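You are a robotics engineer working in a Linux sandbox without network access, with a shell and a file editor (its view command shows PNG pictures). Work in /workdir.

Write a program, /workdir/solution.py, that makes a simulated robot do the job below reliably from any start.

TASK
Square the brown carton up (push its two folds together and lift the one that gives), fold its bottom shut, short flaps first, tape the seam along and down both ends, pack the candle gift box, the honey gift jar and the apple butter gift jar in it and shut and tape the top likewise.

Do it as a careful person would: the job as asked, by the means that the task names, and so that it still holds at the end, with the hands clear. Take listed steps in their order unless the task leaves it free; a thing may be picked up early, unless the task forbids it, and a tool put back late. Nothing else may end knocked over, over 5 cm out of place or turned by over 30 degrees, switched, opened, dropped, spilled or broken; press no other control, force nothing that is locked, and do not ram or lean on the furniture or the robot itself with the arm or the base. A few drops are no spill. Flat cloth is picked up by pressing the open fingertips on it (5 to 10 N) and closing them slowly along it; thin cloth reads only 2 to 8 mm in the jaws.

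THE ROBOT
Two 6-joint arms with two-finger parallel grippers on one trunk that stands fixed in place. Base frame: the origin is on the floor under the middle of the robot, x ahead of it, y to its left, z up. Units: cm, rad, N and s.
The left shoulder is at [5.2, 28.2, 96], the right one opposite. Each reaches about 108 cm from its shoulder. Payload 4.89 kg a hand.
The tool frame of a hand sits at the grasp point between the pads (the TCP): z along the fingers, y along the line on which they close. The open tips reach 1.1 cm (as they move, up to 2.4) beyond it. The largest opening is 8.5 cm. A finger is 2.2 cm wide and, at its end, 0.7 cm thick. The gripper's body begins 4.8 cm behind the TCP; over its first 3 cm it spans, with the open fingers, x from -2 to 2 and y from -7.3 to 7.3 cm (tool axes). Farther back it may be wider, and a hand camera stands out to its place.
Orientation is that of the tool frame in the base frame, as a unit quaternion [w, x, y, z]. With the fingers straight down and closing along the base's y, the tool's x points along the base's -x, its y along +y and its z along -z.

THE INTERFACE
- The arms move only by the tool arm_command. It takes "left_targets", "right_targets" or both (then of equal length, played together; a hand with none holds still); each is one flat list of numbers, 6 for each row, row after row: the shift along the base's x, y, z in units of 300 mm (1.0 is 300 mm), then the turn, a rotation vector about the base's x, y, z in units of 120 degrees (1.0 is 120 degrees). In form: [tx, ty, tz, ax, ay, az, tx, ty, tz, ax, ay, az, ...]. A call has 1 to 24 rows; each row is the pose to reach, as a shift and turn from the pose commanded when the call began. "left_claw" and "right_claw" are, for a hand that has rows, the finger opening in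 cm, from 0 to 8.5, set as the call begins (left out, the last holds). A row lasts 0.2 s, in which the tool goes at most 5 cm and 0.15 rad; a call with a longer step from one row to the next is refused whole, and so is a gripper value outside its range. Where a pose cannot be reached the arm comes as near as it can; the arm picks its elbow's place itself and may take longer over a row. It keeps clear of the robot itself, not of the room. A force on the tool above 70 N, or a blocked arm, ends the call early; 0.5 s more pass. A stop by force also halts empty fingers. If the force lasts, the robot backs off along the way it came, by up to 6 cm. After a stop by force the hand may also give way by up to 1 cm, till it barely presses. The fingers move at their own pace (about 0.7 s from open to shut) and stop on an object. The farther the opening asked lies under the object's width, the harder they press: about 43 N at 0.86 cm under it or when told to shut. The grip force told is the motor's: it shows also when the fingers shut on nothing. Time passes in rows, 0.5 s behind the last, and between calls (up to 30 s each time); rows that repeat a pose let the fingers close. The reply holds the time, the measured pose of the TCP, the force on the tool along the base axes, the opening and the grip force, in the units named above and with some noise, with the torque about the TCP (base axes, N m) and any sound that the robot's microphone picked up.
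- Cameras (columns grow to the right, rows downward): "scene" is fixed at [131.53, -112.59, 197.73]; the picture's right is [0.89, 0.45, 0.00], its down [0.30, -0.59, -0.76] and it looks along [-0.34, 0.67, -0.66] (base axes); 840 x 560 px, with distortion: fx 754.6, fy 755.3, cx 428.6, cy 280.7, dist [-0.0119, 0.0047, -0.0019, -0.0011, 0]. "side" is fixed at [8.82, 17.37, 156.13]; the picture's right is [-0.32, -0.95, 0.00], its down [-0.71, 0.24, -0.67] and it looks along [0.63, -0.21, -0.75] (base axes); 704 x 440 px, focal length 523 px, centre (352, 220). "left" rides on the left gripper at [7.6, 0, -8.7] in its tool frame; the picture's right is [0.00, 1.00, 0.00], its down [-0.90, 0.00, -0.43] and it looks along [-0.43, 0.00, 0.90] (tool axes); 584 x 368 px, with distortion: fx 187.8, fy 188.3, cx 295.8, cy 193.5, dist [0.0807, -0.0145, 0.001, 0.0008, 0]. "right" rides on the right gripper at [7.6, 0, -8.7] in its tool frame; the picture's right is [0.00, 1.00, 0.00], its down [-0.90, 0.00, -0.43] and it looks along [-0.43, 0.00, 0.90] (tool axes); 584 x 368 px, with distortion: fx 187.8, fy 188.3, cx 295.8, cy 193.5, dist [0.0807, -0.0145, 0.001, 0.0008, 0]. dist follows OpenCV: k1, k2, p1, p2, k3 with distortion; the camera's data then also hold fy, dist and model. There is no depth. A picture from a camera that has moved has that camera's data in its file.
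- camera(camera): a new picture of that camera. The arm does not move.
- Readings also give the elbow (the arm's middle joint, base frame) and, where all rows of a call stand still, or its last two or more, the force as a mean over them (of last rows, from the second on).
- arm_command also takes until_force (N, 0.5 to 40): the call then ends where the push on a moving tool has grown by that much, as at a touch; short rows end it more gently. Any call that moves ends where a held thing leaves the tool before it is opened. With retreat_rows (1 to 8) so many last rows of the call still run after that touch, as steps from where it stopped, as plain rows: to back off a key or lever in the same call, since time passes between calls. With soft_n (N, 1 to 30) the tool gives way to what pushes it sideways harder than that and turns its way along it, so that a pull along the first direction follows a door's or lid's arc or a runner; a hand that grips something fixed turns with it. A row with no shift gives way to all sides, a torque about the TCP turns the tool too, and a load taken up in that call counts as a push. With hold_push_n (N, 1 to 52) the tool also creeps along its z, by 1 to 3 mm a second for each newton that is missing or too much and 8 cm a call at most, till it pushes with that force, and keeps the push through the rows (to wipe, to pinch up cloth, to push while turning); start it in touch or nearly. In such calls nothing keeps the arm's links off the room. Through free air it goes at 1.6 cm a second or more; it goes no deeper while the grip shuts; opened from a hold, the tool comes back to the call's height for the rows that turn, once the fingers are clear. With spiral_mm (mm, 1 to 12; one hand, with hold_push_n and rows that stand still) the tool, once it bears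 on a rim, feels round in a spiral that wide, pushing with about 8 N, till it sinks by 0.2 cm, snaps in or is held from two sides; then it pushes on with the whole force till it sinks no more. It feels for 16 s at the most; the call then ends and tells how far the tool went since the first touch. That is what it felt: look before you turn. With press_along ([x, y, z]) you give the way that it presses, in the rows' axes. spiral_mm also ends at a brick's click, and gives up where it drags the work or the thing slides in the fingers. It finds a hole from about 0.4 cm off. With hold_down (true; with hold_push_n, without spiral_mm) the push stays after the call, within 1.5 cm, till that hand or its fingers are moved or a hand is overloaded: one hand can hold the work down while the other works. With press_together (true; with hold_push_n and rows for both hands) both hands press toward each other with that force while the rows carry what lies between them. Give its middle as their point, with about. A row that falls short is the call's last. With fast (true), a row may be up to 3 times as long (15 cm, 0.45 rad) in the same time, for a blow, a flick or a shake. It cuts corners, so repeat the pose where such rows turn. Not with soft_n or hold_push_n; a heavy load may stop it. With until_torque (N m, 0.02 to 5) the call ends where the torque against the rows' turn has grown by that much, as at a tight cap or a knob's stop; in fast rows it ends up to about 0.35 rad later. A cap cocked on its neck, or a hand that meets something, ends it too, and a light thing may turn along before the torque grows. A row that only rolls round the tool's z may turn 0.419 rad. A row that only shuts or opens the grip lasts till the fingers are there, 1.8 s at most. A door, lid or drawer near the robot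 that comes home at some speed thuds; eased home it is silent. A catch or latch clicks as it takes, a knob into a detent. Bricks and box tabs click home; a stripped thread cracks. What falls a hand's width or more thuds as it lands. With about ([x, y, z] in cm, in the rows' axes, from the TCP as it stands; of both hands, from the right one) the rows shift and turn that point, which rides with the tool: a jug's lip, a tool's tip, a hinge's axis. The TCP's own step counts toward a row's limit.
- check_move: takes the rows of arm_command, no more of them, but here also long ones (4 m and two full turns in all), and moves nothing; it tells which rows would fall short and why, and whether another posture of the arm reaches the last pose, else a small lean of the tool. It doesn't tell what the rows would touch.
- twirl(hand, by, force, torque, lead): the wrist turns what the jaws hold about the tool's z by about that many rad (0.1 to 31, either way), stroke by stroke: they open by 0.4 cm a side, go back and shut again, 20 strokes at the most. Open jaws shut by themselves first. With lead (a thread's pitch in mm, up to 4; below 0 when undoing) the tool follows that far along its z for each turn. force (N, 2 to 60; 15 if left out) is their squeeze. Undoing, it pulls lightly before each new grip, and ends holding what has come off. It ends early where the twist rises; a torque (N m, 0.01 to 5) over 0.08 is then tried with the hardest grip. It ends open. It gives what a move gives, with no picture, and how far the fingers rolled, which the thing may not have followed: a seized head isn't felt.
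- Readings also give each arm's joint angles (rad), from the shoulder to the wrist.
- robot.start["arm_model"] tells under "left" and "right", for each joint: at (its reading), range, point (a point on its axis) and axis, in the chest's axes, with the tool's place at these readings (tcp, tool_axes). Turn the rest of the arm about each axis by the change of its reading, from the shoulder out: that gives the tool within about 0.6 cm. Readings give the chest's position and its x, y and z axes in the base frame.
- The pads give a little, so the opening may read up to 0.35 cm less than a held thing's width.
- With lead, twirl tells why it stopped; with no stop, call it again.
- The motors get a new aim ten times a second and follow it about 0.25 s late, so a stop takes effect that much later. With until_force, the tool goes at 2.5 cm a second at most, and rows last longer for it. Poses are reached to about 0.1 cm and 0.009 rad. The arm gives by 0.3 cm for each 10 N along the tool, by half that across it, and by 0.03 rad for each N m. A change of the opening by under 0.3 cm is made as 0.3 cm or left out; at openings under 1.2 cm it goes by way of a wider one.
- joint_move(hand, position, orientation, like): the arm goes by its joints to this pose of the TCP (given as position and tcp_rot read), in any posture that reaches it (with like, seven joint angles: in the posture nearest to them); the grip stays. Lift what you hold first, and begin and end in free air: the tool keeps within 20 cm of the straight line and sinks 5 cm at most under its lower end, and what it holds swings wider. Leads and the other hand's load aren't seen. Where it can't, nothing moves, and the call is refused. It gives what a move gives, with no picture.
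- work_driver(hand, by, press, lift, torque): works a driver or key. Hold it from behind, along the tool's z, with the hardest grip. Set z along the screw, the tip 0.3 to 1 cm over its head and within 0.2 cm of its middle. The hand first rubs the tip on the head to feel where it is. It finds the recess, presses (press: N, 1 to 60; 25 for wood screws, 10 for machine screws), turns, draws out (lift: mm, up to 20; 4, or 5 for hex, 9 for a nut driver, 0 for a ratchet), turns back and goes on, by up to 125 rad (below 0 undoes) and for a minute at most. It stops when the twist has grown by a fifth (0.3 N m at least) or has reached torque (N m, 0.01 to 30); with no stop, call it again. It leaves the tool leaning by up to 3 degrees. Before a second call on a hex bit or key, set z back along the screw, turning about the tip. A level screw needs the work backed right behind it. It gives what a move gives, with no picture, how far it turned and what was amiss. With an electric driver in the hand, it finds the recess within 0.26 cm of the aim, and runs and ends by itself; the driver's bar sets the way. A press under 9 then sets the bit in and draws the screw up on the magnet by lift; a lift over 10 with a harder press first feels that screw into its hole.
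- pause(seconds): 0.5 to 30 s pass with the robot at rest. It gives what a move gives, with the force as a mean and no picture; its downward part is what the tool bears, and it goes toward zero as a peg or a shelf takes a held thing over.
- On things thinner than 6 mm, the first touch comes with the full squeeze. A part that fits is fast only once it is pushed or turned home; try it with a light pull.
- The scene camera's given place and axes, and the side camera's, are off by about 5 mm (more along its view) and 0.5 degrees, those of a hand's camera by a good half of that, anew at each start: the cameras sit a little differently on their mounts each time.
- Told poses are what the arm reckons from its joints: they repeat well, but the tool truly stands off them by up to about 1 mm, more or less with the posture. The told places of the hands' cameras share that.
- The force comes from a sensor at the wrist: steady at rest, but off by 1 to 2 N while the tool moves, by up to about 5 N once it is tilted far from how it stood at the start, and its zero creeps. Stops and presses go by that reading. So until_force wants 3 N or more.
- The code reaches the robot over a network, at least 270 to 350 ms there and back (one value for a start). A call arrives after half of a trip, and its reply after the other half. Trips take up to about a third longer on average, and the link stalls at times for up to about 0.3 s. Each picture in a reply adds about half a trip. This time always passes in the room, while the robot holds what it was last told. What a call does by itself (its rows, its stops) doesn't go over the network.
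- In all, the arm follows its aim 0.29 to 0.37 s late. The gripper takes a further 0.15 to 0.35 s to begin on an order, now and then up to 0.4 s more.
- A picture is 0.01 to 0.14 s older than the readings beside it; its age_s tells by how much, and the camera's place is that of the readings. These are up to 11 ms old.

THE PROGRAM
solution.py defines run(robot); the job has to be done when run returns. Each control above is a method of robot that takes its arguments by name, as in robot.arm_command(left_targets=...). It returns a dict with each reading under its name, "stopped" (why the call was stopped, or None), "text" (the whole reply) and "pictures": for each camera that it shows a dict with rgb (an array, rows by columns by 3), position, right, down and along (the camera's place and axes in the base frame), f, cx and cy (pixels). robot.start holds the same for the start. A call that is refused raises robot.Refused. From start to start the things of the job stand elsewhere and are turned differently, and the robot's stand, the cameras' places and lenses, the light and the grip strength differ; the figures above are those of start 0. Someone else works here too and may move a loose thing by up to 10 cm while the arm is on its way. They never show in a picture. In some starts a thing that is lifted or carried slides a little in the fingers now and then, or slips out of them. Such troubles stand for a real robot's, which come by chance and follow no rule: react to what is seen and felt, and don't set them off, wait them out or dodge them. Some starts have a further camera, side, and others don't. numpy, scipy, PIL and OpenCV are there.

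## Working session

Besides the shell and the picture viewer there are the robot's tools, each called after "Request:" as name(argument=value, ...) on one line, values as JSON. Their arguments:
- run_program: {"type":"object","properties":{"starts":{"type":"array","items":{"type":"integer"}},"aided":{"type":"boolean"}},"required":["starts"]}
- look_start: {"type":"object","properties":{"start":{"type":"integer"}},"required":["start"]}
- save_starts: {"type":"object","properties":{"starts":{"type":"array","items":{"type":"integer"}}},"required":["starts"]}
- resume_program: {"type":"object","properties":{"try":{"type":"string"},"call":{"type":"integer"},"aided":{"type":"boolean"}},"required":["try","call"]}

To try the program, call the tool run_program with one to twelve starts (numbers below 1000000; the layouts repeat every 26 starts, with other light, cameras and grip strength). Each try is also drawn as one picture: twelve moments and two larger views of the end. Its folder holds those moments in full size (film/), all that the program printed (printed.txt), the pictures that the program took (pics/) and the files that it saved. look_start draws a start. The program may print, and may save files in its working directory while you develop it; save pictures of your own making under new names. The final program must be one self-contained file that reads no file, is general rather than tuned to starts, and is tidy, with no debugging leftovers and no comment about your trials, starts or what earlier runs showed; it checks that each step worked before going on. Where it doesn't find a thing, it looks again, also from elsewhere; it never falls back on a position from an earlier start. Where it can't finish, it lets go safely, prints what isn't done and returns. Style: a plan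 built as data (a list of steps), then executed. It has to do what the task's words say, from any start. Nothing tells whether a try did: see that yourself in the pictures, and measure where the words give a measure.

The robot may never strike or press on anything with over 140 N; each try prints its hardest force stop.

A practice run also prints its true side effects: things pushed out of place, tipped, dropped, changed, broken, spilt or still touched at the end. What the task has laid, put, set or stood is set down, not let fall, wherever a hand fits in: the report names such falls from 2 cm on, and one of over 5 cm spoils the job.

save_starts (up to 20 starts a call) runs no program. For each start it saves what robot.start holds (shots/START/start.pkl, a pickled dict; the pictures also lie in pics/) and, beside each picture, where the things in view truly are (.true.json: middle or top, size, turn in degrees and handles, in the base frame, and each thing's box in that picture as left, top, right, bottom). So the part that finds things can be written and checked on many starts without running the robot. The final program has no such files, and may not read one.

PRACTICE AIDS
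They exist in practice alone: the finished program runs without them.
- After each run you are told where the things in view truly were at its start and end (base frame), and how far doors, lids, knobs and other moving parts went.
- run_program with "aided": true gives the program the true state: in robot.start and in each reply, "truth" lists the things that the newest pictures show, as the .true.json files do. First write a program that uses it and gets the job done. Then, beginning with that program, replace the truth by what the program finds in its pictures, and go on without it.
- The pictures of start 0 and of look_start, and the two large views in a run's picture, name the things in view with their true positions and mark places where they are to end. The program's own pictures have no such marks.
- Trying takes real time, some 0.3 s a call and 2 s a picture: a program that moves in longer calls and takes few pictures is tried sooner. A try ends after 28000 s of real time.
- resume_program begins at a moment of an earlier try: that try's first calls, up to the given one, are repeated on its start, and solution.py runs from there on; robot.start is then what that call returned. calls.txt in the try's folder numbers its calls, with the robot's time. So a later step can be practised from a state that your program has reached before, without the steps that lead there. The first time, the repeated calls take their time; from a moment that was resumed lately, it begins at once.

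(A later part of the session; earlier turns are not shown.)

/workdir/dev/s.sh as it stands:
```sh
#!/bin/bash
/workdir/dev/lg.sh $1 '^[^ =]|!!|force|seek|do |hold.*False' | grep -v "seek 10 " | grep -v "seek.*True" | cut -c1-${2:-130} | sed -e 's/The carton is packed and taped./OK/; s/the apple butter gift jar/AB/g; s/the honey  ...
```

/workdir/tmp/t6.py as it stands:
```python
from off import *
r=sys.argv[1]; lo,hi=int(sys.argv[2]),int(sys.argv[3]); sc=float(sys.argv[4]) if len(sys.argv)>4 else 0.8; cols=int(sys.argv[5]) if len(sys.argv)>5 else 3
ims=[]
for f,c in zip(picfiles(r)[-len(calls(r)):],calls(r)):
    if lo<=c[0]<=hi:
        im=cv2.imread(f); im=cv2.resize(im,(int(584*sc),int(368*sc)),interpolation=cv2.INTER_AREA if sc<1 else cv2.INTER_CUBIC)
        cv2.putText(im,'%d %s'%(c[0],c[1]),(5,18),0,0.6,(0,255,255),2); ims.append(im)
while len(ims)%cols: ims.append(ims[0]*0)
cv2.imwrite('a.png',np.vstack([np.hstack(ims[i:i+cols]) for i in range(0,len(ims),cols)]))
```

Request:
run_program(starts=[30,36,38,39,40,41,42,43,44,45,46,47])

```text
start 30: the program ran to its end; ended at 985 s after 318 calls; force stops 0; side effects: none; picture: runs/063_start30/film.png
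truly, at the start (base frame, cm): brown carton middle [38.5, -50.5, 74.2], turned -88.0 degrees; candle gift box middle [45.9, -13.2, 75.6], turned -161.0 degrees; brown carton inside top [33.5, -50.7, 81.8], turned -88.0 degrees; honey gift jar middle [47.9, -29.1, 77.0], turned 128.0 degrees; apple butter gift jar middle [35.1, -27.9, 77.0], turned 146.0 degrees; brown carton left top flap middle [47.4, -46.7, 74.8], turned to 0.0 degrees (shut 90.0, open 0.0); brown carton left wall middle [38.4, -47.0, 74.8], turned to 2.0 degrees (shut 90.0, open 0.0); brown carton front top flap middle [47.9, -50.2, 74.2], turned to 0.0 degrees (shut 90.0, open 0.0); brown carton left bottom flap middle [29.4, -47.4, 74.8], turned to 0.0 degrees (shut 90.0, open 0.0); brown carton front bottom flap middle [29.1, -50.9, 74.2], turned to 0.0 degrees (shut 90.0, open 0.0); brown carton back top flap middle [48.4, -65.2, 75.1], turned to 0.0 degrees (shut 90.0, open 0.0); brown carton back wall middle [39.0, -65.5, 75.1], turned to 178.0 degrees (shut 90.0, open 0.0); brown carton right top flap middle [48.1, -68.7, 74.4], turned to -0.0 degrees (shut 90.0, open 0.0); brown carton right wall middle [39.2, -69.0, 74.4], turned to 2.0 degrees (shut 90.0, open 0.0); brown carton back bottom flap middle [29.7, -65.9, 75.1], turned to 0.0 degrees (shut 90.0, open 0.0); brown carton right bottom flap middle [30.2, -69.4, 74.4], turned to -0.0 degrees (shut 90.0, open 0.0)
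truly, at the end (base frame, cm): brown carton middle [52.6, -19.2, 87.1], turned -49.0 degrees; candle gift box middle [70.0, -102.0, 75.6], turned -1.0 degrees; brown carton inside top [58.4, -14.2, 92.1], turned -49.0 degrees; honey gift jar middle [86.2, -8.0, 77.0], turned 149.0 degrees; apple butter gift jar middle [88.0, -20.0, 77.0], turned 147.0 degrees; red tape gun middle [43.3, -86.4, 76.9], turned 5.0 degrees; brown carton left bottom flap middle [53.6, -8.8, 92.1], turned to 93.2 degrees (shut 90.0, open 0.0); brown carton left wall middle [51.2, -5.9, 87.1], turned to 88.7 degrees (shut 90.0, open 0.0); brown carton front bottom flap middle [54.9, -17.2, 95.0], turned to 53.3 degrees (shut 90.0, open 0.0); brown carton back bottom flap middle [62.1, -11.4, 95.0], turned to 53.2 degrees (shut 90.0, open 0.0); brown carton back wall middle [64.4, -9.4, 87.1], turned to 91.3 degrees (shut 90.0, open 0.0); brown carton left top flap middle [51.2, -5.9, 78.2], turned to -0.0 degrees (shut 90.0, open 0.0); brown carton right bottom flap middle [63.4, -19.9, 92.4], turned to 89.0 degrees (shut 90.0, open 0.0); brown carton front top flap middle [52.6, -19.2, 77.8], turned to 0.4 degrees (shut 90.0, open 0.0); brown carton back top flap middle [64.4, -9.5, 77.8], turned to 0.7 degrees (shut 90.0, open 0.0); brown carton right wall middle [65.8, -22.8, 87.1], turned to 88.7 degrees (shut 90.0, open 0.0)
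truly, parts that move: brown carton left top flap turns from 90 (shut) to 0 (open) degrees: 0 at the start, 0 to 0 on the way, -0 at the end; brown carton left wall turns from 90 (shut) to 0 (open) degrees: 2 at the start, 2 to 132.6 on the way, 88.7 at the end; brown carton front top flap turns from 90 (shut) to 0 (open) degrees: 0 at the start, 0 to 0.4 on the way, 0.4 at the end; brown carton left bottom flap turns from 90 (shut) to 0 (open) degrees: 0 at the start, 0 to 153.4 on the way, 93.2 at the end; brown carton front bottom flap turns from 90 (shut) to 0 (open) degrees: 0 at the start, -0.7 to 90.3 on the way, 53.3 at the end; brown carton back top flap turns from 90 (shut) to 0 (open) degrees: 0 at the start, 0 to 0.9 on the way, 0.7 at the end; brown carton back wall turns from 90 (shut) to 0 (open) degrees: 178 at the start, 47.4 to 178 on the way, 91.3 at the end; brown carton right top flap turns from 90 (shut) to 0 (open) degrees: -0 at the start, -0 to -0 on the way, -0 at the end

start 36: the program ran to its end; ended at 1214 s after 447 calls; force stops 0; side effects: none; picture: runs/063_start36/film.png
truly, at the start (base frame, cm): brown carton middle [79.6, -11.6, 74.2], turned -73.0 degrees; candle gift box middle [67.3, 4.6, 75.6], turned -43.0 degrees; brown carton inside top [74.8, -13.1, 81.8], turned -73.0 degrees; honey gift jar middle [75.3, 9.3, 77.0], turned -157.0 degrees; apple butter gift jar middle [52.2, 2.6, 77.0], turned -158.0 degrees; brown carton left bottom flap middle [69.9, -10.9, 74.8], turned to 0.0 degrees (shut 90.0, open 0.0); brown carton front bottom flap middle [70.6, -14.4, 74.2], turned to 0.0 degrees (shut 90.0, open 0.0); brown carton back bottom flap middle [75.1, -28.7, 75.1], turned to 0.0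 degrees (shut 90.0, open 0.0); brown carton right bottom flap middle [76.5, -31.9, 74.4], turned to -0.0 degrees (shut 90.0, open 0.0); brown carton left wall middle [78.5, -8.2, 74.8], turned to 2.0 degrees (shut 90.0, open 0.0); brown carton back wall middle [84.1, -25.9, 75.1], turned to 178.0 degrees (shut 90.0, open 0.0)
truly, at the end (base frame, cm): brown carton middle [70.8, -4.1, 79.7], turned -45.0 degrees; candle gift box middle [69.9, -13.5, 76.3], turned -133.0 degrees; brown carton inside top [65.4, -9.5, 74.8], turned -45.0 degrees; honey gift jar middle [67.6, -6.5, 77.4], turned -153.0 degrees; apple butter gift jar middle [62.8, -11.6, 77.4], turned 90.0 degrees; brown carton back top flap middle [62.8, -12.4, 85.3], turned to 89.9 degrees (shut 90.0, open 0.0); brown carton right top flap middle [70.7, -14.8, 84.9], turned to 90.4 degrees (shut 90.0, open 0.0); brown carton back wall middle [60.1, -15.1, 79.7], turned to 90.6 degrees (shut 90.0, open 0.0); brown carton right wall middle [73.4, -17.5, 79.7], turned to 89.4 degrees (shut 90.0, open 0.0); brown carton front top flap middle [68.2, -6.8, 85.3], turned to 89.9 degrees (shut 90.0, open 0.0); brown carton left top flap middle [60.3, -4.4, 84.9], turned to 89.7 degrees (shut 90.0, open 0.0)
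truly, parts that move: brown carton left bottom flap turns from 90 (shut) to 0 (open) degrees: 0 at the start, 0 to 152.6 on the way, 89.9 at the end; brown carton front bottom flap turns from 90 (shut) to 0 (open) degrees: 0 at the start, 0 to 90.3 on the way, 90 at the end; brown carton back bottom flap turns from 90 (shut) to 0 (open) degrees: 0 at the start, 0 to 90.3 on the way, 90 at the end; brown carton right bottom flap turns from 90 (shut) to 0 (open) degrees: -0 at the start, -0 to 146.3 on the way, 89.7 at the end; brown carton left wall turns from 90 (shut) to 0 (open) degrees: 2 at the start, 2 to 133.8 on the way, 89.4 at the end; brown carton back wall turns from 90 (shut) to 0 (open) degrees: 178 at the start, 46.2 to 178 on the way, 90.6 at the end; brown carton right top flap turns from 90 (shut) to 0 (open) degrees: -0 at the start, -0 to 149 on the way, 90.4 at the end; brown carton right wall turns from 90 (shut) to 0 (open) degrees: 2 at the start, 2 to 133.8 on the way, 89.4 at the end

start 38: the program ran to its end; ended at 1131 s after 426 calls; force stops 0; side effects: none; picture: runs/063_start38/film.png
truly, at the start (base frame, cm): brown carton middle [80.4, -20.7, 74.2], turned -45.0 degrees; candle gift box middle [57.2, -8.6, 75.6], turned 62.0 degrees; brown carton inside top [76.8, -24.1, 81.8], turned -45.0 degrees; honey gift jar middle [65.4, 2.9, 77.0], turned 42.0 degrees; apple butter gift jar middle [43.9, -3.4, 77.0], turned -16.0 degrees; brown carton left bottom flap middle [71.5, -24.5, 74.8], turned to 0.0 degrees (shut 90.0, open 0.0); brown carton front bottom flap middle [73.7, -27.3, 74.2], turned to 0.0 degrees (shut 90.0, open 0.0)
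truly, at the end (base frame, cm): brown carton middle [69.5, -6.1, 79.7], turned -48.0 degrees; candle gift box middle [67.8, -15.7, 76.3], turned -137.0 degrees; brown carton inside top [63.8, -11.2, 74.8], turned -48.0 degrees; honey gift jar middle [66.1, -8.6, 77.4], turned 23.0 degrees; apple butter gift jar middle [61.1, -13.1, 77.4], turned -115.0 degrees; brown carton back top flap middle [61.1, -14.0, 85.3], turned to 90.3 degrees (shut 90.0, open 0.0); brown carton right top flap middle [68.8, -16.8, 84.8], turned to 91.1 degrees (shut 90.0, open 0.0); brown carton back wall middle [58.3, -16.6, 79.7], turned to 91.1 degrees (shut 90.0, open 0.0); brown carton right wall middle [71.4, -19.6, 79.7], turned to 88.9 degrees (shut 90.0, open 0.0); brown carton front top flap middle [66.7, -8.6, 85.3], turned to 90.3 degrees (shut 90.0, open 0.0); brown carton left top flap middle [59.0, -5.8, 84.9], turned to 90.0 degrees (shut 90.0, open 0.0); brown carton back bottom flap middle [61.1, -14.0, 74.2], turned to 90.0 degrees (shut 90.0, open 0.0)
truly, parts that move: brown carton left bottom flap turns from 90 (shut) to 0 (open) degrees: 0 at the start, 0 to 150.2 on the way, 89.7 at the end; brown carton front bottom flap turns from 90 (shut) to 0 (open) degrees: 0 at the start, 0 to 90.3 on the way, 90 at the end; brown carton back bottom flap turns from 90 (shut) to 0 (open) degrees: 0 at the start, 0 to 90.3 on the way, 90 at the end; brown carton right bottom flap turns from 90 (shut) to 0 (open) degrees: -0 at the start, -0.1 to 148.4 on the way, 89.7 at the end; brown carton back wall turns from 90 (shut) to 0 (open) degrees: 178 at the start, 45.9 to 178 on the way, 91.1 at the end; brown carton right wall turns from 90 (shut) to 0 (open) degrees: 2 at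 the start, 2 to 134.1 on the way, 88.9 at the end; brown carton back top flap turns from 90 (shut) to 0 (open) degrees: 0 at the start, -79.2 to 90.3 on the way, 90.3 at the end; brown carton left top flap turns from 90 (shut) to 0 (open) degrees: 0 at the start, 0 to 147.8 on the way, 90 at the end

start 39: the program ran to its end; ended at 174 s after 72 calls; force stops 0; side effects: none; picture: runs/063_start39/film.png
truly, at the start (base frame, cm): brown carton middle [36.3, -54.7, 74.2], turned -90.0 degrees; candle gift box middle [60.2, -21.0, 75.6], turned -92.0 degrees; brown carton inside top [31.3, -54.7, 81.8], turned -90.0 degrees; honey gift jar middle [47.4, -32.5, 77.0], turned 12.0 degrees; apple butter gift jar middle [38.7, -28.5, 77.0], turned 140.0 degrees; brown carton left wall middle [36.3, -51.2, 74.8], turned to 2.0 degrees (shut 90.0, open 0.0); brown carton left top flap middle [45.3, -51.2, 74.8], turned to 0.0 degrees (shut 90.0, open 0.0); brown carton front top flap middle [45.7, -54.8, 74.2], turned to 0.0 degrees (shut 90.0, open 0.0); brown carton left bottom flap middle [27.3, -51.2, 74.8], turned to 0.0 degrees (shut 90.0, open 0.0); brown carton back wall middle [36.2, -69.7, 75.1], turned to 178.0 degrees (shut 90.0, open 0.0); brown carton front bottom flap middle [26.9, -54.7, 74.2], turned to 0.0 degrees (shut 90.0, open 0.0); brown carton back top flap middle [45.6, -69.8, 75.1], turned to 0.0 degrees (shut 90.0, open 0.0); brown carton back bottom flap middle [26.9, -69.7, 75.1], turned to 0.0 degrees (shut 90.0, open 0.0); brown carton right wall middle [36.2, -73.3, 74.4], turned to 2.0 degrees (shut 90.0, open 0.0); brown carton right top flap middle [45.2, -73.3, 74.4], turned to -0.0 degrees (shut 90.0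, open 0.0); brown carton right bottom flap middle [27.2, -73.2, 74.4], turned to -0.0 degrees (shut 90.0, open 0.0)
truly, at the end (base frame, cm): candle gift box middle [64.1, -108.0, 75.6], turned -30.0 degrees; brown carton inside top [31.3, -54.7, 81.8], turned -90.0 degrees; honey gift jar middle [79.8, -32.0, 77.0], turned 12.0 degrees; apple butter gift jar middle [78.2, -8.1, 77.0], turned 137.0 degrees; red tape gun middle [47.2, -92.3, 76.9], turned 22.0 degrees
truly, parts that move: brown carton left wall turns from 90 (shut) to 0 (open) degrees: 2 at the start, 2 to 2 on the way, 2 at the end; brown carton left top flap turns from 90 (shut) to 0 (open) degrees: 0 at the start, 0 to 0 on the way, 0 at the end; brown carton front top flap turns from 90 (shut) to 0 (open) degrees: 0 at the start, 0 to 0 on the way, 0 at the end; brown carton left bottom flap turns from 90 (shut) to 0 (open) degrees: 0 at the start, 0 to 0 on the way, 0 at the end; brown carton back wall turns from 90 (shut) to 0 (open) degrees: 178 at the start, 178 to 178 on the way, 178 at the end; brown carton front bottom flap turns from 90 (shut) to 0 (open) degrees: 0 at the start, 0 to 0 on the way, 0 at the end; brown carton back top flap turns from 90 (shut) to 0 (open) degrees: 0 at the start, 0 to 0 on the way, 0 at the end; brown carton back bottom flap turns from 90 (shut) to 0 (open) degrees: 0 at the start, 0 to 0 on the way, 0 at the end

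start 40: the program ran to its end; ended at 1188 s after 437 calls; force stops 0; side effects: none; picture: runs/063_start40/film.png
truly, at the start (base frame, cm): brown carton middle [75.4, -15.4, 74.2], turned 32.0 degrees; candle gift box middle [68.3, 13.6, 75.6], turned 100.0 degrees; brown carton inside top [78.1, -19.6, 81.8], turned 32.0 degrees; honey gift jar middle [37.7, 12.0, 77.0], turned 108.0 degrees; apple butter gift jar middle [59.9, -4.2, 77.0], turned -141.0 degrees; brown carton left bottom flap middle [77.3, -24.9, 74.8], turned to 0.0 degrees (shut 90.0, open 0.0); brown carton left wall middle [72.4, -17.3, 74.8], turned to 2.0 degrees (shut 90.0, open 0.0); brown carton front bottom flap middle [80.4, -23.4, 74.2], turned to 0.0 degrees (shut 90.0, open 0.0); brown carton left top flap middle [67.6, -9.7, 74.8], turned to 0.0 degrees (shut 90.0, open 0.0); brown carton front top flap middle [70.4, -7.5, 74.2], turned to 0.0 degrees (shut 90.0, open 0.0); brown carton back bottom flap middle [93.1, -15.3, 75.1], turned to 0.0 degrees (shut 90.0, open 0.0); brown carton back wall middle [88.1, -7.4, 75.1], turned to 178.0 degrees (shut 90.0, open 0.0)
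truly, at the end (base frame, cm): brown carton middle [72.6, -0.9, 79.7], turned -50.0 degrees; candle gift box middle [70.9, -10.5, 76.3], turned -139.0 degrees; brown carton inside top [66.8, -5.9, 74.8], turned -50.0 degrees; honey gift jar middle [69.3, -3.4, 77.4], turned 168.0 degrees; apple butter gift jar middle [64.2, -7.5, 77.4], turned 97.0 degrees; brown carton back top flap middle [64.1, -8.7, 85.3], turned to 90.3 degrees (shut 90.0, open 0.0); brown carton right top flap middle [71.6, -11.7, 84.8], turned to 91.6 degrees (shut 90.0, open 0.0); brown carton back wall middle [61.2, -11.1, 79.7], turned to 91.8 degrees (shut 90.0, open 0.0); brown carton right wall middle [74.1, -14.6, 79.7], turned to 88.2 degrees (shut 90.0, open 0.0)
truly, parts that move: brown carton left bottom flap turns from 90 (shut) to 0 (open) degrees: 0 at the start, 0 to 152.9 on the way, 89.9 at the end; brown carton left wall turns from 90 (shut) to 0 (open) degrees: 2 at the start, 2 to 133.4 on the way, 88.2 at the end; brown carton front bottom flap turns from 90 (shut) to 0 (open) degrees: 0 at the start, 0 to 90.4 on the way, 90 at the end; brown carton left top flap turns from 90 (shut) to 0 (open) degrees: 0 at the start, 0 to 149.2 on the way, 90.5 at the end; brown carton front top flap turns from 90 (shut) to 0 (open) degrees: 0 at the start, -79.3 to 90.4 on the way, 90.3 at the end; brown carton back bottom flap turns from 90 (shut) to 0 (open) degrees: 0 at the start, 0 to 90.3 on the way, 90 at the end; brown carton back wall turns from 90 (shut) to 0 (open) degrees: 178 at the start, 46.6 to 178 on the way, 91.8 at the end; brown carton back top flap turns from 90 (shut) to 0 (open) degrees: 0 at the start, -79.7 to 90.4 on the way, 90.3 at the end

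start 41: the program ran to its end; ended at 890 s after 356 calls; force stops 0; side effects: none; picture: runs/063_start41/film.png
truly, at the start (base frame, cm): brown carton middle [76.9, 4.9, 74.2], turned -40.0 degrees; candle gift box middle [61.6, 18.7, 75.6], turned 27.0 degrees; brown carton inside top [73.7, 1.1, 81.8], turned -40.0 degrees; honey gift jar middle [51.9, 1.9, 77.0], turned -176.0 degrees; apple butter gift jar middle [51.0, 13.4, 77.0], turned -29.0 degrees; brown carton back bottom flap middle [82.3, -12.0, 75.1], turned to 0.0 degrees (shut 90.0, open 0.0); brown carton front bottom flap middle [70.9, -2.3, 74.2], turned to 0.0 degrees (shut 90.0, open 0.0); brown carton left bottom flap middle [68.4, 0.3, 74.8], turned to 0.0 degrees (shut 90.0, open 0.0); brown carton left top flap middle [80.0, 14.0, 74.8], turned to 0.0 degrees (shut 90.0, open 0.0); brown carton right bottom flap middle [85.3, -13.9, 74.4], turned to -0.0 degrees (shut 90.0, open 0.0); brown carton front top flap middle [82.9, 12.1, 74.2], turned to 0.0 degrees (shut 90.0, open 0.0); brown carton left wall middle [74.2, 7.1, 74.8], turned to 2.0 degrees (shut 90.0, open 0.0)
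truly, at the end (base frame, cm): brown carton middle [71.5, -1.5, 79.7], turned -48.0 degrees; candle gift box middle [69.8, -11.3, 76.3], turned -137.0 degrees; honey gift jar middle [41.6, 35.9, 76.7], turned -160.0 degrees; apple butter gift jar middle [39.9, 16.0, 77.0], turned -9.0 degrees; brown carton back top flap middle [58.4, -13.8, 88.1], turned to -43.0 degrees (shut 90.0, open 0.0); brown carton right top flap middle [73.5, -15.1, 88.7], turned to -0.0 degrees (shut 90.0, open 0.0); brown carton left top flap middle [58.5, 1.5, 88.7], turned to 0.4 degrees (shut 90.0, open 0.0); brown carton left wall middle [58.4, 1.5, 79.7], turned to 88.6 degrees (shut 90.0, open 0.0); brown carton back wall middle [60.4, -12.0, 79.7], turned to 91.4 degrees (shut 90.0, open 0.0); brown carton right wall middle [73.4, -15.1, 79.7], turned to 88.6 degrees (shut 90.0, open 0.0)
truly, parts that move: brown carton back bottom flap turns from 90 (shut) to 0 (open) degrees: 0 at the start, 0 to 90.4 on the way, 90.3 at the end; brown carton front bottom flap turns from 90 (shut) to 0 (open) degrees: 0 at the start, 0 to 90.4 on the way, 90.3 at the end; brown carton left bottom flap turns from 90 (shut) to 0 (open) degrees: 0 at the start, 0 to 151.4 on the way, 90 at the end; brown carton left top flap turns from 90 (shut) to 0 (open) degrees: 0 at the start, 0 to 0.4 on the way, 0.4 at the end; brown carton right bottom flap turns from 90 (shut) to 0 (open) degrees: -0 at the start, -0.1 to 147.2 on the way, 90 at the end; brown carton front top flap turns from 90 (shut) to 0 (open) degrees: 0 at the start, -80.8 to 0.7 on the way, -44.5 at the end; brown carton left wall turns from 90 (shut) to 0 (open) degrees: 2 at the start, 2 to 134.2 on the way, 88.6 at the end; brown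 carton right wall turns from 90 (shut) to 0 (open) degrees: 2 at the start, 2 to 134.2 on the way, 88.6 at the end

start 42: the program ran to its end; ended at 1173 s after 439 calls; force stops 0; side effects: none; picture: runs/063_start42/film.png
truly, at the start (base frame, cm): brown carton middle [73.4, -11.1, 74.2], turned 16.0 degrees; candle gift box middle [65.1, 15.1, 75.6], turned 74.0 degrees; brown carton inside top [74.8, -15.8, 81.8], turned 16.0 degrees; honey gift jar middle [51.4, -3.1, 77.0], turned -9.0 degrees; apple butter gift jar middle [44.4, 3.8, 77.0], turned 86.0 degrees; brown carton left bottom flap middle [72.6, -20.7, 74.8], turned to 0.0 degrees (shut 90.0, open 0.0); brown carton left wall middle [70.0, -12.1, 74.8], turned to 2.0 degrees (shut 90.0, open 0.0); brown carton front bottom flap middle [76.0, -20.1, 74.2], turned to 0.0 degrees (shut 90.0, open 0.0); brown carton left top flap middle [67.5, -3.4, 74.8], turned to 0.0 degrees (shut 90.0, open 0.0)
truly, at the end (base frame, cm): brown carton middle [72.1, -0.7, 79.7], turned -50.0 degrees; candle gift box middle [70.3, -10.3, 76.3], turned 40.0 degrees; brown carton inside top [66.3, -5.7, 74.8], turned -50.0 degrees; honey gift jar middle [68.6, -2.7, 77.4], turned 50.0 degrees; apple butter gift jar middle [63.2, -7.3, 77.4], turned -13.0 degrees; brown carton back top flap middle [63.4, -8.3, 85.3], turned to 90.0 degrees (shut 90.0, open 0.0); brown carton right top flap middle [71.1, -11.4, 84.9], turned to 89.7 degrees (shut 90.0, open 0.0); brown carton back wall middle [60.5, -10.8, 79.7], turned to 90.7 degrees (shut 90.0, open 0.0); brown carton right wall middle [73.6, -14.3, 79.7], turned to 89.3 degrees (shut 90.0, open 0.0)
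truly, parts that move: brown carton left bottom flap turns from 90 (shut) to 0 (open) degrees: 0 at the start, 0 to 153.4 on the way, 89.9 at the end; brown carton left wall turns from 90 (shut) to 0 (open) degrees: 2 at the start, 2 to 133.8 on the way, 89.3 at the end; brown carton front bottom flap turns from 90 (shut) to 0 (open) degrees: 0 at the start, 0 to 90.3 on the way, 90 at the end; brown carton left top flap turns from 90 (shut) to 0 (open) degrees: 0 at the start, 0 to 150.6 on the way, 91.5 at the end; brown carton back bottom flap turns from 90 (shut) to 0 (open) degrees: 0 at the start, 0 to 90.3 on the way, 90 at the end; brown carton front top flap turns from 90 (shut) to 0 (open) degrees: 0 at the start, -77.6 to 90.3 on the way, 90 at the end; brown carton right bottom flap turns from 90 (shut) to 0 (open) degrees: -0 at the start, -0.1 to 147.6 on the way, 89.7 at the end; brown carton back top flap turns from 90 (shut) to 0 (open) degrees: 0 at the start, -80.9 to 90.3 on the way, 90 at the end

start 43: the program ran to its end; ended at 1175 s after 423 calls; force stops 0; side effects: none; picture: runs/063_start43/film.png
truly, at the start (base frame, cm): brown carton middle [77.2, -8.2, 74.2], turned -56.0 degrees; candle gift box middle [53.6, 16.3, 75.6], turned -88.0 degrees; brown carton inside top [73.1, -10.9, 81.8], turned -56.0 degrees; honey gift jar middle [43.5, 8.3, 77.0], turned -163.0 degrees; apple butter gift jar middle [64.2, 10.2, 77.0], turned -156.0 degrees; brown carton left bottom flap middle [67.8, -10.3, 74.8], turned to 0.0 degrees (shut 90.0, open 0.0); brown carton front bottom flap middle [69.4, -13.4, 74.2], turned to 0.0 degrees (shut 90.0, open 0.0); brown carton back bottom flap middle [77.8, -25.8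, 75.1], turned to 0.0 degrees (shut 90.0, open 0.0); brown carton left wall middle [75.2, -5.3, 74.8], turned to 2.0 degrees (shut 90.0, open 0.0); brown carton right bottom flap middle [80.1, -28.5, 74.4], turned to -0.0 degrees (shut 90.0, open 0.0); brown carton back wall middle [85.6, -20.6, 75.1], turned to 178.0 degrees (shut 90.0, open 0.0)
truly, at the end (base frame, cm): brown carton middle [72.1, -1.2, 79.7], turned -49.0 degrees; candle gift box middle [70.4, -10.8, 76.3], turned 42.0 degrees; brown carton inside top [66.3, -6.3, 74.8], turned -49.0 degrees; honey gift jar middle [68.5, -3.5, 77.4], turned -103.0 degrees; apple butter gift jar middle [63.3, -8.1, 77.4], turned 85.0 degrees; brown carton back top flap middle [63.6, -9.0, 85.3], turned to 90.1 degrees (shut 90.0, open 0.0); brown carton right top flap middle [71.2, -12.0, 84.9], turned to 89.8 degrees (shut 90.0, open 0.0); brown carton back wall middle [60.7, -11.6, 79.7], turned to 91.3 degrees (shut 90.0, open 0.0); brown carton right wall middle [73.7, -14.8, 79.7], turned to 88.7 degrees (shut 90.0, open 0.0)
truly, parts that move: brown carton left bottom flap turns from 90 (shut) to 0 (open) degrees: 0 at the start, 0 to 151 on the way, 89.7 at the end; brown carton front bottom flap turns from 90 (shut) to 0 (open) degrees: 0 at the start, 0 to 90.4 on the way, 90 at the end; brown carton back bottom flap turns from 90 (shut) to 0 (open) degrees: 0 at the start, 0 to 90.4 on the way, 90 at the end; brown carton left wall turns from 90 (shut) to 0 (open) degrees: 2 at the start, 2 to 134.2 on the way, 88.7 at the end; brown carton right bottom flap turns from 90 (shut) to 0 (open) degrees: -0 at the start, -0 to 149.9 on the way, 89.7 at the end; brown carton back wall turns from 90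 (shut) to 0 (open) degrees: 178 at the start, 45.8 to 178 on the way, 91.3 at the end; brown carton right wall turns from 90 (shut) to 0 (open) degrees: 2 at the start, 2 to 134.2 on the way, 88.7 at the end; brown carton right top flap turns from 90 (shut) to 0 (open) degrees: -0 at the start, -0 to 147.2 on the way, 89.8 at the end

start 44: the program ran to its end; ended at 1281 s after 515 calls; force stops 0; side effects: none; picture: runs/063_start44/film.png
truly, at the start (base frame, cm): brown carton middle [72.0, -9.8, 74.2], turned -39.0 degrees; candle gift box middle [52.3, 15.0, 75.6], turned 80.0 degrees; brown carton inside top [68.8, -13.6, 81.8], turned -39.0 degrees; honey gift jar middle [37.5, 8.6, 77.0], turned 74.0 degrees; apple butter gift jar middle [46.7, 2.0, 77.0], turned -151.0 degrees; brown carton back bottom flap middle [77.6, -26.5, 75.1], turned to 0.0 degrees (shut 90.0, open 0.0); brown carton front bottom flap middle [66.0, -17.0, 74.2], turned to 0.0 degrees (shut 90.0, open 0.0); brown carton back wall middle [83.6, -19.3, 75.1], turned to 178.0 degrees (shut 90.0, open 0.0); brown carton left bottom flap middle [63.6, -14.5, 74.8], turned to 0.0 degrees (shut 90.0, open 0.0); brown carton left wall middle [69.3, -7.5, 74.8], turned to 2.0 degrees (shut 90.0, open 0.0); brown carton back top flap middle [89.5, -12.0, 75.1], turned to 0.0 degrees (shut 90.0, open 0.0); brown carton left top flap middle [75.0, -0.6, 74.8], turned to 0.0 degrees (shut 90.0, open 0.0); brown carton front top flap middle [77.9, -2.5, 74.2], turned to 0.0 degrees (shut 90.0, open 0.0)
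truly, at the end (base frame, cm): brown carton middle [70.6, -4.2, 79.7], turned -47.0 degrees; candle gift box middle [69.2, -13.7, 76.3], turned -135.0 degrees; honey gift jar middle [67.0, -6.9, 77.4], turned 156.0 degrees; red tape gun middle [85.7, -19.7, 82.7], turned 105.0 degrees; brown carton front top flap middle [68.3, -6.3, 87.6], turned to 53.3 degrees (shut 90.0, open 0.0); brown carton right top flap middle [70.0, -15.0, 84.9], turned to 90.6 degrees (shut 90.0, open 0.0); brown carton right wall middle [72.6, -17.7, 79.7], turned to 88.9 degrees (shut 90.0, open 0.0); brown carton back top flap middle [61.7, -12.7, 87.6], turned to 53.3 degrees (shut 90.0, open 0.0); brown carton left top flap middle [60.1, -4.1, 84.9], turned to 90.4 degrees (shut 90.0, open 0.0); leaflet middle [102.3, 16.4, 87.3], turned -49.0 degrees; brown carton back wall middle [59.5, -14.8, 79.7], turned to 91.1 degrees (shut 90.0, open 0.0); brown carton left wall middle [57.4, -1.3, 79.7], turned to 88.9 degrees (shut 90.0, open 0.0)
truly, parts that move: brown carton back bottom flap turns from 90 (shut) to 0 (open) degrees: 0 at the start, 0 to 90.3 on the way, 90 at the end; brown carton front bottom flap turns from 90 (shut) to 0 (open) degrees: 0 at the start, 0 to 90.3 on the way, 90 at the end; brown carton back wall turns from 90 (shut) to 0 (open) degrees: 178 at the start, 47 to 178 on the way, 91.1 at the end; brown carton left bottom flap turns from 90 (shut) to 0 (open) degrees: 0 at the start, 0 to 146.5 on the way, 89.7 at the end; brown carton left wall turns from 90 (shut) to 0 (open) degrees: 2 at the start, 2 to 133 on the way, 88.9 at the end; brown carton back top flap turns from 90 (shut) to 0 (open) degrees: 0 at the start, -79.2 to 90.3 on the way, 53.3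 at the end; brown carton left top flap turns from 90 (shut) to 0 (open) degrees: 0 at the start, 0 to 149 on the way, 90.4 at the end; brown carton front top flap turns from 90 (shut) to 0 (open) degrees: 0 at the start, -79.5 to 90.3 on the way, 53.3 at the end

start 45: the program ran to its end; ended at 1152 s after 437 calls; force stops 0; side effects: none; picture: runs/063_start45/film.png
truly, at the start (base frame, cm): brown carton middle [74.1, -10.8, 74.2], turned -8.0 degrees; candle gift box middle [65.9, 26.8, 75.6], turned -51.0 degrees; brown carton inside top [73.5, -15.7, 81.8], turned -8.0 degrees; honey gift jar middle [62.3, 5.5, 77.0], turned 119.0 degrees; apple butter gift jar middle [50.5, 13.0, 77.0], turned -155.0 degrees; brown carton left bottom flap middle [69.5, -19.3, 74.8], turned to 0.0 degrees (shut 90.0, open 0.0); brown carton front bottom flap middle [72.9, -20.1, 74.2], turned to 0.0 degrees (shut 90.0, open 0.0); brown carton back bottom flap middle [87.7, -22.1, 75.1], turned to 0.0 degrees (shut 90.0, open 0.0); leaflet middle [96.2, 19.6, 87.3], turned -44.0 degrees; brown carton left wall middle [70.6, -10.4, 74.8], turned to 2.0 degrees (shut 90.0, open 0.0); brown carton back wall middle [89.0, -12.8, 75.1], turned to 178.0 degrees (shut 90.0, open 0.0); brown carton left top flap middle [71.8, -1.4, 74.8], turned to 0.0 degrees (shut 90.0, open 0.0); brown carton front top flap middle [75.4, -1.5, 74.2], turned to 0.0 degrees (shut 90.0, open 0.0); brown carton back top flap middle [90.2, -3.5, 75.1], turned to 0.0 degrees (shut 90.0, open 0.0); brown carton right top flap middle [93.7, -4.4, 74.4], turned to -0.0 degrees (shut 90.0, open 0.0)
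truly, at the end (base frame, cm): brown carton middle [72.0, -1.6, 79.7], turned -47.0 degrees; candle gift box middle [70.9, -10.8, 76.3], turned 44.0 degrees; brown carton inside top [66.4, -6.9, 74.8], turned -47.0 degrees; honey gift jar middle [68.8, -3.7, 77.4], turned 179.0 degrees; apple butter gift jar middle [63.6, -8.7, 77.4], turned 89.0 degrees; brown carton back top flap middle [63.6, -9.5, 85.3], turned to 89.8 degrees (shut 90.0, open 0.0); brown carton right top flap middle [71.5, -12.2, 84.8], turned to 91.1 degrees (shut 90.0, open 0.0); brown carton back wall middle [60.8, -12.2, 79.7], turned to 90.1 degrees (shut 90.0, open 0.0); brown carton right wall middle [74.1, -15.0, 79.7], turned to 89.9 degrees (shut 90.0, open 0.0)
truly, parts that move: brown carton left bottom flap turns from 90 (shut) to 0 (open) degrees: 0 at the start, 0 to 148.6 on the way, 89.7 at the end; brown carton front bottom flap turns from 90 (shut) to 0 (open) degrees: 0 at the start, 0 to 90.3 on the way, 90 at the end; brown carton back bottom flap turns from 90 (shut) to 0 (open) degrees: 0 at the start, 0 to 90.3 on the way, 90 at the end; brown carton left wall turns from 90 (shut) to 0 (open) degrees: 2 at the start, 2 to 134.3 on the way, 89.9 at the end; brown carton back wall turns from 90 (shut) to 0 (open) degrees: 178 at the start, 45.7 to 178 on the way, 90.1 at the end; brown carton left top flap turns from 90 (shut) to 0 (open) degrees: 0 at the start, 0 to 148.7 on the way, 90.2 at the end; brown carton front top flap turns from 90 (shut) to 0 (open) degrees: 0 at the start, -79.2 to 90.3 on the way, 89.8 at the end; brown carton back top flap turns from 90 (shut) to 0 (open) degrees: 0 at the start, -79.3 to 89.9 on the way, 89.8 at the end

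start 46: the program ran to its end; ended at 1139 s after 426 calls; force stops 0; side effects: none; picture: runs/063_start46/film.png
truly, at the start (base frame, cm): brown carton middle [76.7, -18.7, 74.2], turned -45.0 degrees; candle gift box middle [64.8, 11.7, 75.6], turned 151.0 degrees; brown carton inside top [73.2, -22.2, 81.8], turned -45.0 degrees; honey gift jar middle [75.9, 4.7, 77.0], turned 125.0 degrees; apple butter gift jar middle [63.5, -0.8, 77.0], turned 89.0 degrees; brown carton left bottom flap middle [67.9, -22.6, 74.8], turned to 0.0 degrees (shut 90.0, open 0.0); brown carton front bottom flap middle [70.1, -25.4, 74.2], turned to 0.0 degrees (shut 90.0, open 0.0); brown carton back bottom flap middle [80.7, -36.0, 75.1], turned to 0.0 degrees (shut 90.0, open 0.0); brown carton left wall middle [74.2, -16.3, 74.8], turned to 2.0 degrees (shut 90.0, open 0.0); brown carton right bottom flap middle [83.4, -38.2, 74.4], turned to -0.0 degrees (shut 90.0, open 0.0); brown carton back wall middle [87.3, -29.3, 75.1], turned to 178.0 degrees (shut 90.0, open 0.0)
truly, at the end (base frame, cm): brown carton middle [69.8, -5.0, 79.7], turned -45.0 degrees; candle gift box middle [69.0, -14.5, 76.3], turned -133.0 degrees; brown carton inside top [64.4, -10.5, 74.8], turned -45.0 degrees; honey gift jar middle [66.5, -7.7, 77.4], turned -108.0 degrees; apple butter gift jar middle [61.6, -12.8, 77.4], turned -28.0 degrees; brown carton back top flap middle [61.9, -13.4, 85.3], turned to 89.9 degrees (shut 90.0, open 0.0); brown carton right top flap middle [69.7, -15.8, 84.9], turned to 90.7 degrees (shut 90.0, open 0.0); brown carton back wall middle [59.2, -16.2, 79.7], turned to 91.3 degrees (shut 90.0, open 0.0); brown carton right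 wall middle [72.4, -18.5, 79.7], turned to 88.7 degrees (shut 90.0, open 0.0); brown carton front top flap middle [67.1, -7.7, 85.3], turned to 90.0 degrees (shut 90.0, open 0.0); brown carton left top flap middle [59.3, -5.3, 84.9], turned to 89.7 degrees (shut 90.0, open 0.0); brown carton back bottom flap middle [61.9, -13.4, 74.2], turned to 90.0 degrees (shut 90.0, open 0.0)
truly, parts that move: brown carton left bottom flap turns from 90 (shut) to 0 (open) degrees: 0 at the start, 0 to 145.3 on the way, 89.7 at the end; brown carton front bottom flap turns from 90 (shut) to 0 (open) degrees: 0 at the start, 0 to 90.3 on the way, 90 at the end; brown carton back bottom flap turns from 90 (shut) to 0 (open) degrees: 0 at the start, 0 to 90.3 on the way, 90 at the end; brown carton left wall turns from 90 (shut) to 0 (open) degrees: 2 at the start, 2 to 134.2 on the way, 88.7 at the end; brown carton right bottom flap turns from 90 (shut) to 0 (open) degrees: -0 at the start, -0.1 to 154 on the way, 89.7 at the end; brown carton back wall turns from 90 (shut) to 0 (open) degrees: 178 at the start, 45.8 to 178 on the way, 91.3 at the end; brown carton right wall turns from 90 (shut) to 0 (open) degrees: 2 at the start, 2 to 134.2 on the way, 88.7 at the end; brown carton right top flap turns from 90 (shut) to 0 (open) degrees: -0 at the start, -0 to 149.5 on the way, 90.7 at the end

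start 47: the program ran to its end; ended at 1137 s after 427 calls; force stops 0; side effects: none; picture: runs/063_start47/film.png
truly, at the start (base frame, cm): brown carton middle [75.1, -7.6, 74.2], turned -32.0 degrees; candle gift box middle [46.5, 1.1, 75.6], turned -67.0 degrees; brown carton inside top [72.5, -11.8, 81.8], turned -32.0 degrees; honey gift jar middle [63.6, 24.0, 77.0], turned -42.0 degrees; apple butter gift jar middle [52.0, 9.4, 77.0], turned 129.0 degrees; brown carton front bottom flap middle [70.1, -15.5, 74.2], turned to 0.0 degrees (shut 90.0, open 0.0); brown carton back bottom flap middle [82.7, -23.5, 75.1], turned to 0.0 degrees (shut 90.0, open 0.0); brown carton left bottom flap middle [67.3, -13.3, 74.8], turned to 0.0 degrees (shut 90.0, open 0.0); brown carton left wall middle [72.2, -5.7, 74.8], turned to 2.0 degrees (shut 90.0, open 0.0); brown carton back wall middle [87.8, -15.6, 75.1], turned to 178.0 degrees (shut 90.0, open 0.0); brown carton left top flap middle [77.0, 1.9, 74.8], turned to 0.0 degrees (shut 90.0, open 0.0)
truly, at the end (base frame, cm): brown carton middle [71.6, -2.4, 79.7], turned -46.0 degrees; candle gift box middle [70.2, -12.0, 76.3], turned 45.0 degrees; brown carton inside top [66.1, -7.7, 74.8], turned -46.0 degrees; honey gift jar middle [68.2, -4.9, 77.4], turned 2.0 degrees; apple butter gift jar middle [63.4, -9.6, 77.4], turned -7.0 degrees; brown carton back top flap middle [63.3, -10.4, 85.3], turned to 90.2 degrees (shut 90.0, open 0.0); brown carton right top flap middle [71.3, -13.0, 84.9], turned to 90.4 degrees (shut 90.0, open 0.0); brown carton back wall middle [60.6, -13.1, 79.7], turned to 90.0 degrees (shut 90.0, open 0.0); brown carton right wall middle [73.9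, -15.8, 79.7], turned to 90.0 degrees (shut 90.0, open 0.0)
truly, parts that move: brown carton front bottom flap turns from 90 (shut) to 0 (open) degrees: 0 at the start, 0 to 90.3 on the way, 90 at the end; brown carton back bottom flap turns from 90 (shut) to 0 (open) degrees: 0 at the start, 0 to 90.3 on the way, 90 at the end; brown carton left bottom flap turns from 90 (shut) to 0 (open) degrees: 0 at the start, 0 to 147.1 on the way, 89.7 at the end; brown carton left wall turns from 90 (shut) to 0 (open) degrees: 2 at the start, 2 to 133.9 on the way, 90 at the end; brown carton back wall turns from 90 (shut) to 0 (open) degrees: 178 at the start, 46.1 to 178 on the way, 90 at the end; brown carton left top flap turns from 90 (shut) to 0 (open) degrees: 0 at the start, 0 to 148.6 on the way, 90.2 at the end; brown carton front top flap turns from 90 (shut) to 0 (open) degrees: 0 at the start, -79.9 to 90.3 on the way, 90.3 at the end; brown carton back top flap turns from 90 (shut) to 0 (open) degrees: 0 at the start, -77.6 to 90.3 on the way, 90.2 at the end
```

```bash
cd /workdir; dev/s.sh 12 170; cat dev/spy.py; cat dev/lg.sh dev/f.sh dev/p.sh
```

```text
063_start30 | hold 162 [ 1.9 -0. -2.8] pitch -8.6 False | tape the bottom: the tape gun has slid too far in the fingers | hold 198 [ 2.1 0. -3. ] pitch -12.5 False | tape the bottom: the tape gun has slid too far in the fingers | hold 234 [ 1.8 -0.1 -2.8] pitch -8.6 False | tape the bottom: the tape gun has slid too far in the fingers | hold 270 [ 1. -0.2 -1.7] pitch -4.3 False | tape the bottom: the tape gun has slid too far in the fingers | hold 306 [ 1.8 -0.1 -2.8] pitch -8.6 False | tape the bottom: the tape gun has slid too far in the fingers | Not done: tape the bottom; lay the carton on its side;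 stand it on its bottom; spread the long top flaps; pack CA; pack HO; pack the appl 
063_start36 | !! 56 set_down.travel ['SLIP z 6 34'] | clear the way: CA slip left hand | do 141 drag | OK 
063_start38 | OK 
063_start39 | square the carton: there is no free way for the arms | square the carton: there is no free way for the arms | square the carton: there is no free way for the arms | square the carton: there is no free way for the arms | square the carton: there is no free way for the arms | Not done: square the carton; turn it bottom up; fold the short bottom flaps; fold the long bottom flaps; tape the bottom; lay the carton on its side; stand it on its bott 
063_start40 | do 128 drag | OK 
063_start41 | hold 212 [-9.4 0.1 -0.5] pitch -12.5 False | !! 291 set_down.travel ['SLIP z 20 34', 'heard: thud'] | pack HO: HO slip left hand | pack HO: the left hand did not get hold of HO | pack HO: the left hand did not get hold of HO | pack HO: the left hand did not get hold of HO | pack HO: the left hand did not get hold of HO | Not done: pack HO; pack AB; fold the short top flaps; fold the long top flaps; tape the top; leave the tape gun in order; take the 
063_start42 | OK 
063_start43 | clear the way: CA moved | do 119 drag | OK 
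063_start44 | !! 39 set_aside.pick ['SLIP z 8 34'] | clear the way: AB slip left hand | !! 131 gauge.travel ['SLIP z 30 9'] | tape the bottom: the tape gun slip right hand | do 149 drag | !! 380 gauge.travel ['SLIP z 22 24'] | tape the top: the tape gun slip right hand | seek 395 tape gun False | seek 403 tape gun False | seek 411 tape gun False | seek 420 tape gun False | tape the top: the tape gun is not to be found | seek 426 tape gun False | seek 434 tape gun False | seek 442 tape gun False | seek 451 tape gun False | tape the top: the tape gun is not to be found | seek 457 tape gun False | seek 465 tape gun False | seek 473 tape gun False | seek 482 tape gun False | tape the top: the tape gun is not to be found | seek 488 tape gun False | seek 496 tape gun False | seek 504 tape gun False | seek 513 tape gun False | tape the top: the tape gun is not to be found | Not done: tape the top; leave the tape gun in order; take the hands away 
063_start45 | clear the way: HO moved | do 127 drag | OK 
063_start46 | OK 
063_start47 | do 119 drag | OK 


# ======== development only
import json, traceback, time as _time, builtins
_log = open('log.txt', 'w')
def print(*a):
    _log.write(' '.join(str(x) for x in a) + '\n'); _log.flush()
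TRUTH = {}; NOW = set(); CLOCK = [0, 0]
OPT = globals().get('OPT', {})
class Spy:
    def __init__(s, robot):
        s.r = robot; s.Refused = robot.Refused; s.start = dict(robot.start); s.note(robot.start)
        if OPT.get('noside', False): s.start['pictures'] = {k: v for k, v in s.start['pictures'].items() if k != 'side'}
        s.tl = open('truth.jsonl', 'w'); s.fl = open('forces.txt', 'w')
    def note(s, r):
        t = r.get('truth')
        if t:
            NOW.clear()
            for k in (t['things'] if isinstance(t, dict) else t): TRUTH[k['name']] = k; NOW.add(k['name'])
        CLOCK[0] = r.get('t', CLOCK[0])
    def __getattr__(s, name):
        def call(**kw):
            CLOCK[1] += 1
            r = getattr(s.r, name)(**kw); s.note(r)
            if name == 'camera':
                s.tl.write(json.dumps([CLOCK[1], kw['camera'], r.get('truth')]) + '\n'); s.tl.flush()
            else:
                who = [f.name for f in traceback.extract_stack() if f.name not in ('call', 'play', 'move', 'run', 'attempt', '<module>', 'wrapped', 'shift')][-2:]
                s.fl.write('%d %.0f %s ' % (CLOCK[1], r['t'], '.'.join(who)) + ' '.join('%s %s F%s w%.1f g%.0f' % (h[0], np.round(JOB.planner.work.local(vec(*r[h + '_position'])) if JOB.planner.work else r[h + '_position'], 1), np.round((JOB.planner.work.axes if JOB.planner.work else np.eye(3)) @ r[h + '_contact_force']).astype(int), r[h + '_grip_width'], r[h + '_grip_force']) for h in HANDS) + ' ' + str(r['stopped'] or '')[:60] + ' '.join(re.findall(r'heard:.*', r['text'])) + '\n'); s.fl.flush()
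                extra = [l for l in r['text'].split('\n') if 'out of reach' in l or 'thud' in l or 'snap' in l]
                if r['stopped'] and 'changed' not in r['stopped']: extra.append(r['stopped'])
                if r['stopped'] and 'left the tool' in r['stopped']: extra = ['SLIP z %.0f %.0f' % (r['left_position'][2] - 74, r['right_position'][2] - 74)] + extra[:-1]
                if extra and extra != ['heard: snap']: print('   !!', CLOCK[1], '.'.join(who), [e[:110] for e in extra])
                big = max(norm(r[h + '_contact_force']) for h in HANDS)
                if big > 30 and 'open_up' not in who: print('   force', CLOCK[1], '.'.join(who), round(big))
            return r
        return call
def tflaps(side):
    return [round(TRUTH.get('brown carton %s %s flap' % (s, side), {}).get('now', -999)) for s in ('left', 'right', 'front', 'back')]
def carton_truth(kind):
    c = TRUTH.get('brown carton')
    if not c: return None
    sp = Spot(*c['centre'][:2], c['yaw'])
    if kind is FLAT: return sp.step(7.5)
    if kind is TUBE: return sp
    b = TRUTH.get('brown carton back wall'); l = TRUTH.get('brown carton left wall'); r = TRUTH.get('brown carton right wall')
    for a, bb, along in ((l, r, 0), (c, b, 90)):
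        if a and bb and a['name'] in NOW and bb['name'] in NOW and not (along and kind is LYING):
            d = vec(*bb['centre']) - a['centre']
            return Spot(*((vec(*bb['centre']) + a['centre']) / 2)[:2], bearing(d) + along)
def err(m):
    t = None
    if m.kind.name == 'carton': t = carton_truth(m.kind)
    elif m.kind.name == GUN.name and 'red tape gun' in NOW:
        g = TRUTH['red tape gun']; t = Spot(*g['handles'][0][:2], g['yaw'])
    elif m.kind.name in TRUTH: t = Spot(*TRUTH[m.kind.name]['centre'][:2], TRUTH[m.kind.name]['yaw'])
    e = '' if t is None else 'err %.1f %.1f %.0f' % (*m.spot.local(t.p)[:2], wrap(t.yaw - m.spot.yaw, 180) if m.kind.period else 0)
    if m.kind.name == GUN.name and t: e += ' tilt %s' % g.get('tilt')
    if m.kind is TUBE: e += ' wall %s' % TRUTH.get('brown carton right wall', {}).get('now')
    if m.kind is BOTTOM_UP or m.kind is UPRIGHT: e += ' %s' % tflaps('bottom' if m.kind is BOTTOM_UP else 'top')
    return e
KN = {id(FLAT): 'flat', id(TUBE): 'tube', id(LYING): 'lying', id(BOTTOM_UP): 'botup', id(UPRIGHT): 'upright', id(GUN): 'gun', id(GUN_PLATE_UP): 'gun-plate', id(GUN_ON_EDGE): 'gun-edge'}
def show(m): return '%s %.1f %.1f %.0f %s s%.2f%s %s' % (KN.get(id(m.kind), m.kind.name[:6]), *m.spot.p[:2], wrap(m.spot.yaw), [round(x) for x in m.extras] or '', m.score, '' if m.sound else '!', err(m))
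_keep = Eyes.keep
def keep(s, m):
    if m.sound: print('   see', CLOCK[1], show(m))
    _keep(s, m)
Eyes.keep = keep
_seek = Eyes.seek
def seek(s, views, *kinds):
    ok = _seek(s, views, *kinds)
    if not ok or len(s.known) == 5: print('   seek', CLOCK[1], kinds[0].name, ok)
    return ok
Eyes.seek = seek
_follow = TapeGun.follow
def follow(s):
    ok = _follow(s)
    if s.slide.any() or not ok: print('   hold', CLOCK[1], (s.grip.p - GUN_GRIP.p).round(1), 'pitch %.1f' % (5 * s.slide[3]), ok)
    return ok
TapeGun.follow = follow
for _n in ('drag', 'tip', 'flip'):
    def _w(name, f):
        def wrapped(s, *a):
            print('   do', CLOCK[1], name); return f(s, *a)
        setattr(TapeGun, name, wrapped)
    _w(_n, getattr(TapeGun, _n))
_choose = Planner.choose
def choose(s):
    try: _choose(s)
    finally: print('   square %.0f %.0f %.0f m%.1f work %.0f %.0f %.0f m%.1f' % (*s.square.p[:2], s.square.yaw, s.squaring_margins(s.square).min(), *s.work.p[:2], s.work.yaw, s.making_margins(s.work).min()))
Planner.choose = choose
_attempt = Job.attempt
def attempt(s, step):
    print('==', step.what, 'call', CLOCK[1], 't %.0f' % CLOCK[0])
    if OPT.get('until') == step.what: return False
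    return _attempt(s, step)
Job.attempt = attempt
_init = Job.__init__
def init(s, robot):
    global JOB
    JOB = s; _init(s, robot)
Job.__init__ = init
_run = run
def run(robot):
    try: _run(Spy(robot))
    except Exception: print(traceback.format_exc()[-700:])
import pickle, glob
def _kinds(): return [k for k in globals().values() if isinstance(k, Kind)]
def _sp(s): return s and (s.p[0], s.p[1], s.yaw)
def _ps(t): return t and Spot(*t)
def dump(j, what):
    ks = _kinds(); p = j.planner
    pickle.dump(dict(what=what, bench={k: v for k, v in j.bench.__dict__.items() if k != 'roofs'}, known={n: ([k is m.kind for k in ks].index(True), _sp(m.spot), m.extras) for n, m in j.eyes.known.items()},
                     plan=(_sp(p.square), _sp(p.work), p.busy), home=_sp(j.gun.home), origin=_sp(getattr(j.gun, 'origin', None))), open('state_%d.pkl' % CLOCK[1], 'wb'))
def restore(j):
    t, c = OPT['resume']; ks = _kinds()
    c0, f = max((n, f) for f in glob.glob('/workdir/runs/%s*/state_*.pkl' % t) for n in [int(f.split('_')[-1][:-4])] if n <= OPT.get('state', c))
    d = pickle.load(open(f, 'rb'))
    j.bench.__dict__.update(d['bench']); CLOCK[1] = c
    for n, (k, s, e) in d['known'].items(): j.eyes.known[n] = Match(ks[k], _ps(s), e, 0, False)
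    j.planner.square, j.planner.work, j.planner.busy = _ps(d['plan'][0]), _ps(d['plan'][1]), d['plan'][2]
    j.gun.home = _ps(d['home'])
    if OPT.get('dropped'): j.gun.home = j.gun.home or j.eyes.spot(GUN); j.bench.note(GUN.name, None); j.arms.lost[GUN.name] = 'right', Spot(*j.arms.aim['right'].p[:2]).p
    return d['what']
_attempt2 = Job.attempt
def attempt2(s, step):
    if OPT.get('resume'):
        if 'what' not in OPT: OPT['what'] = restore(s)
        if step.what != OPT['what']: return True
        del OPT['resume']
        if 'experiment' in globals(): experiment(s); return False
    dump(s, step.what)
    return _attempt2(s, step)
Job.attempt = attempt2
_inside = Gifts.look_inside
def inside(s, *a):
    off = _inside(s, *a); print('   in carton', CLOCK[1], off if off is None else (s.planner.work.axes @ off).round(1)); return off
Gifts.look_inside = inside
#!/bin/bash
# lg.sh [n] [grep pattern]: logs of the newest n runs
for d in $(ls -d /workdir/runs/*/ | tail -${1:-1}); do echo "## $(basename $d)"; grep -E "${2:-.}" $d/log.txt | cut -c1-200; done
#!/bin/bash
# f.sh run from to
d=$(ls -d /workdir/runs/${1/last/}*/ | tail -1)
awk -v a=$2 -v b=$3 '$1>=a && $1<=b' $d/forces.txt | sed -e 's/  */ /g' -e 's/\[ /[/g' -e 's/stopped in row/STOP/' -e 's/_run_code\.//' | cut -c1-${4:-150}
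#!/bin/bash
# p.sh run fromcall tocall [scale cols]: pictures by the spy's call numbers -> tmp/a.png
cd /workdir/tmp; python3 t6.py "$@"
```

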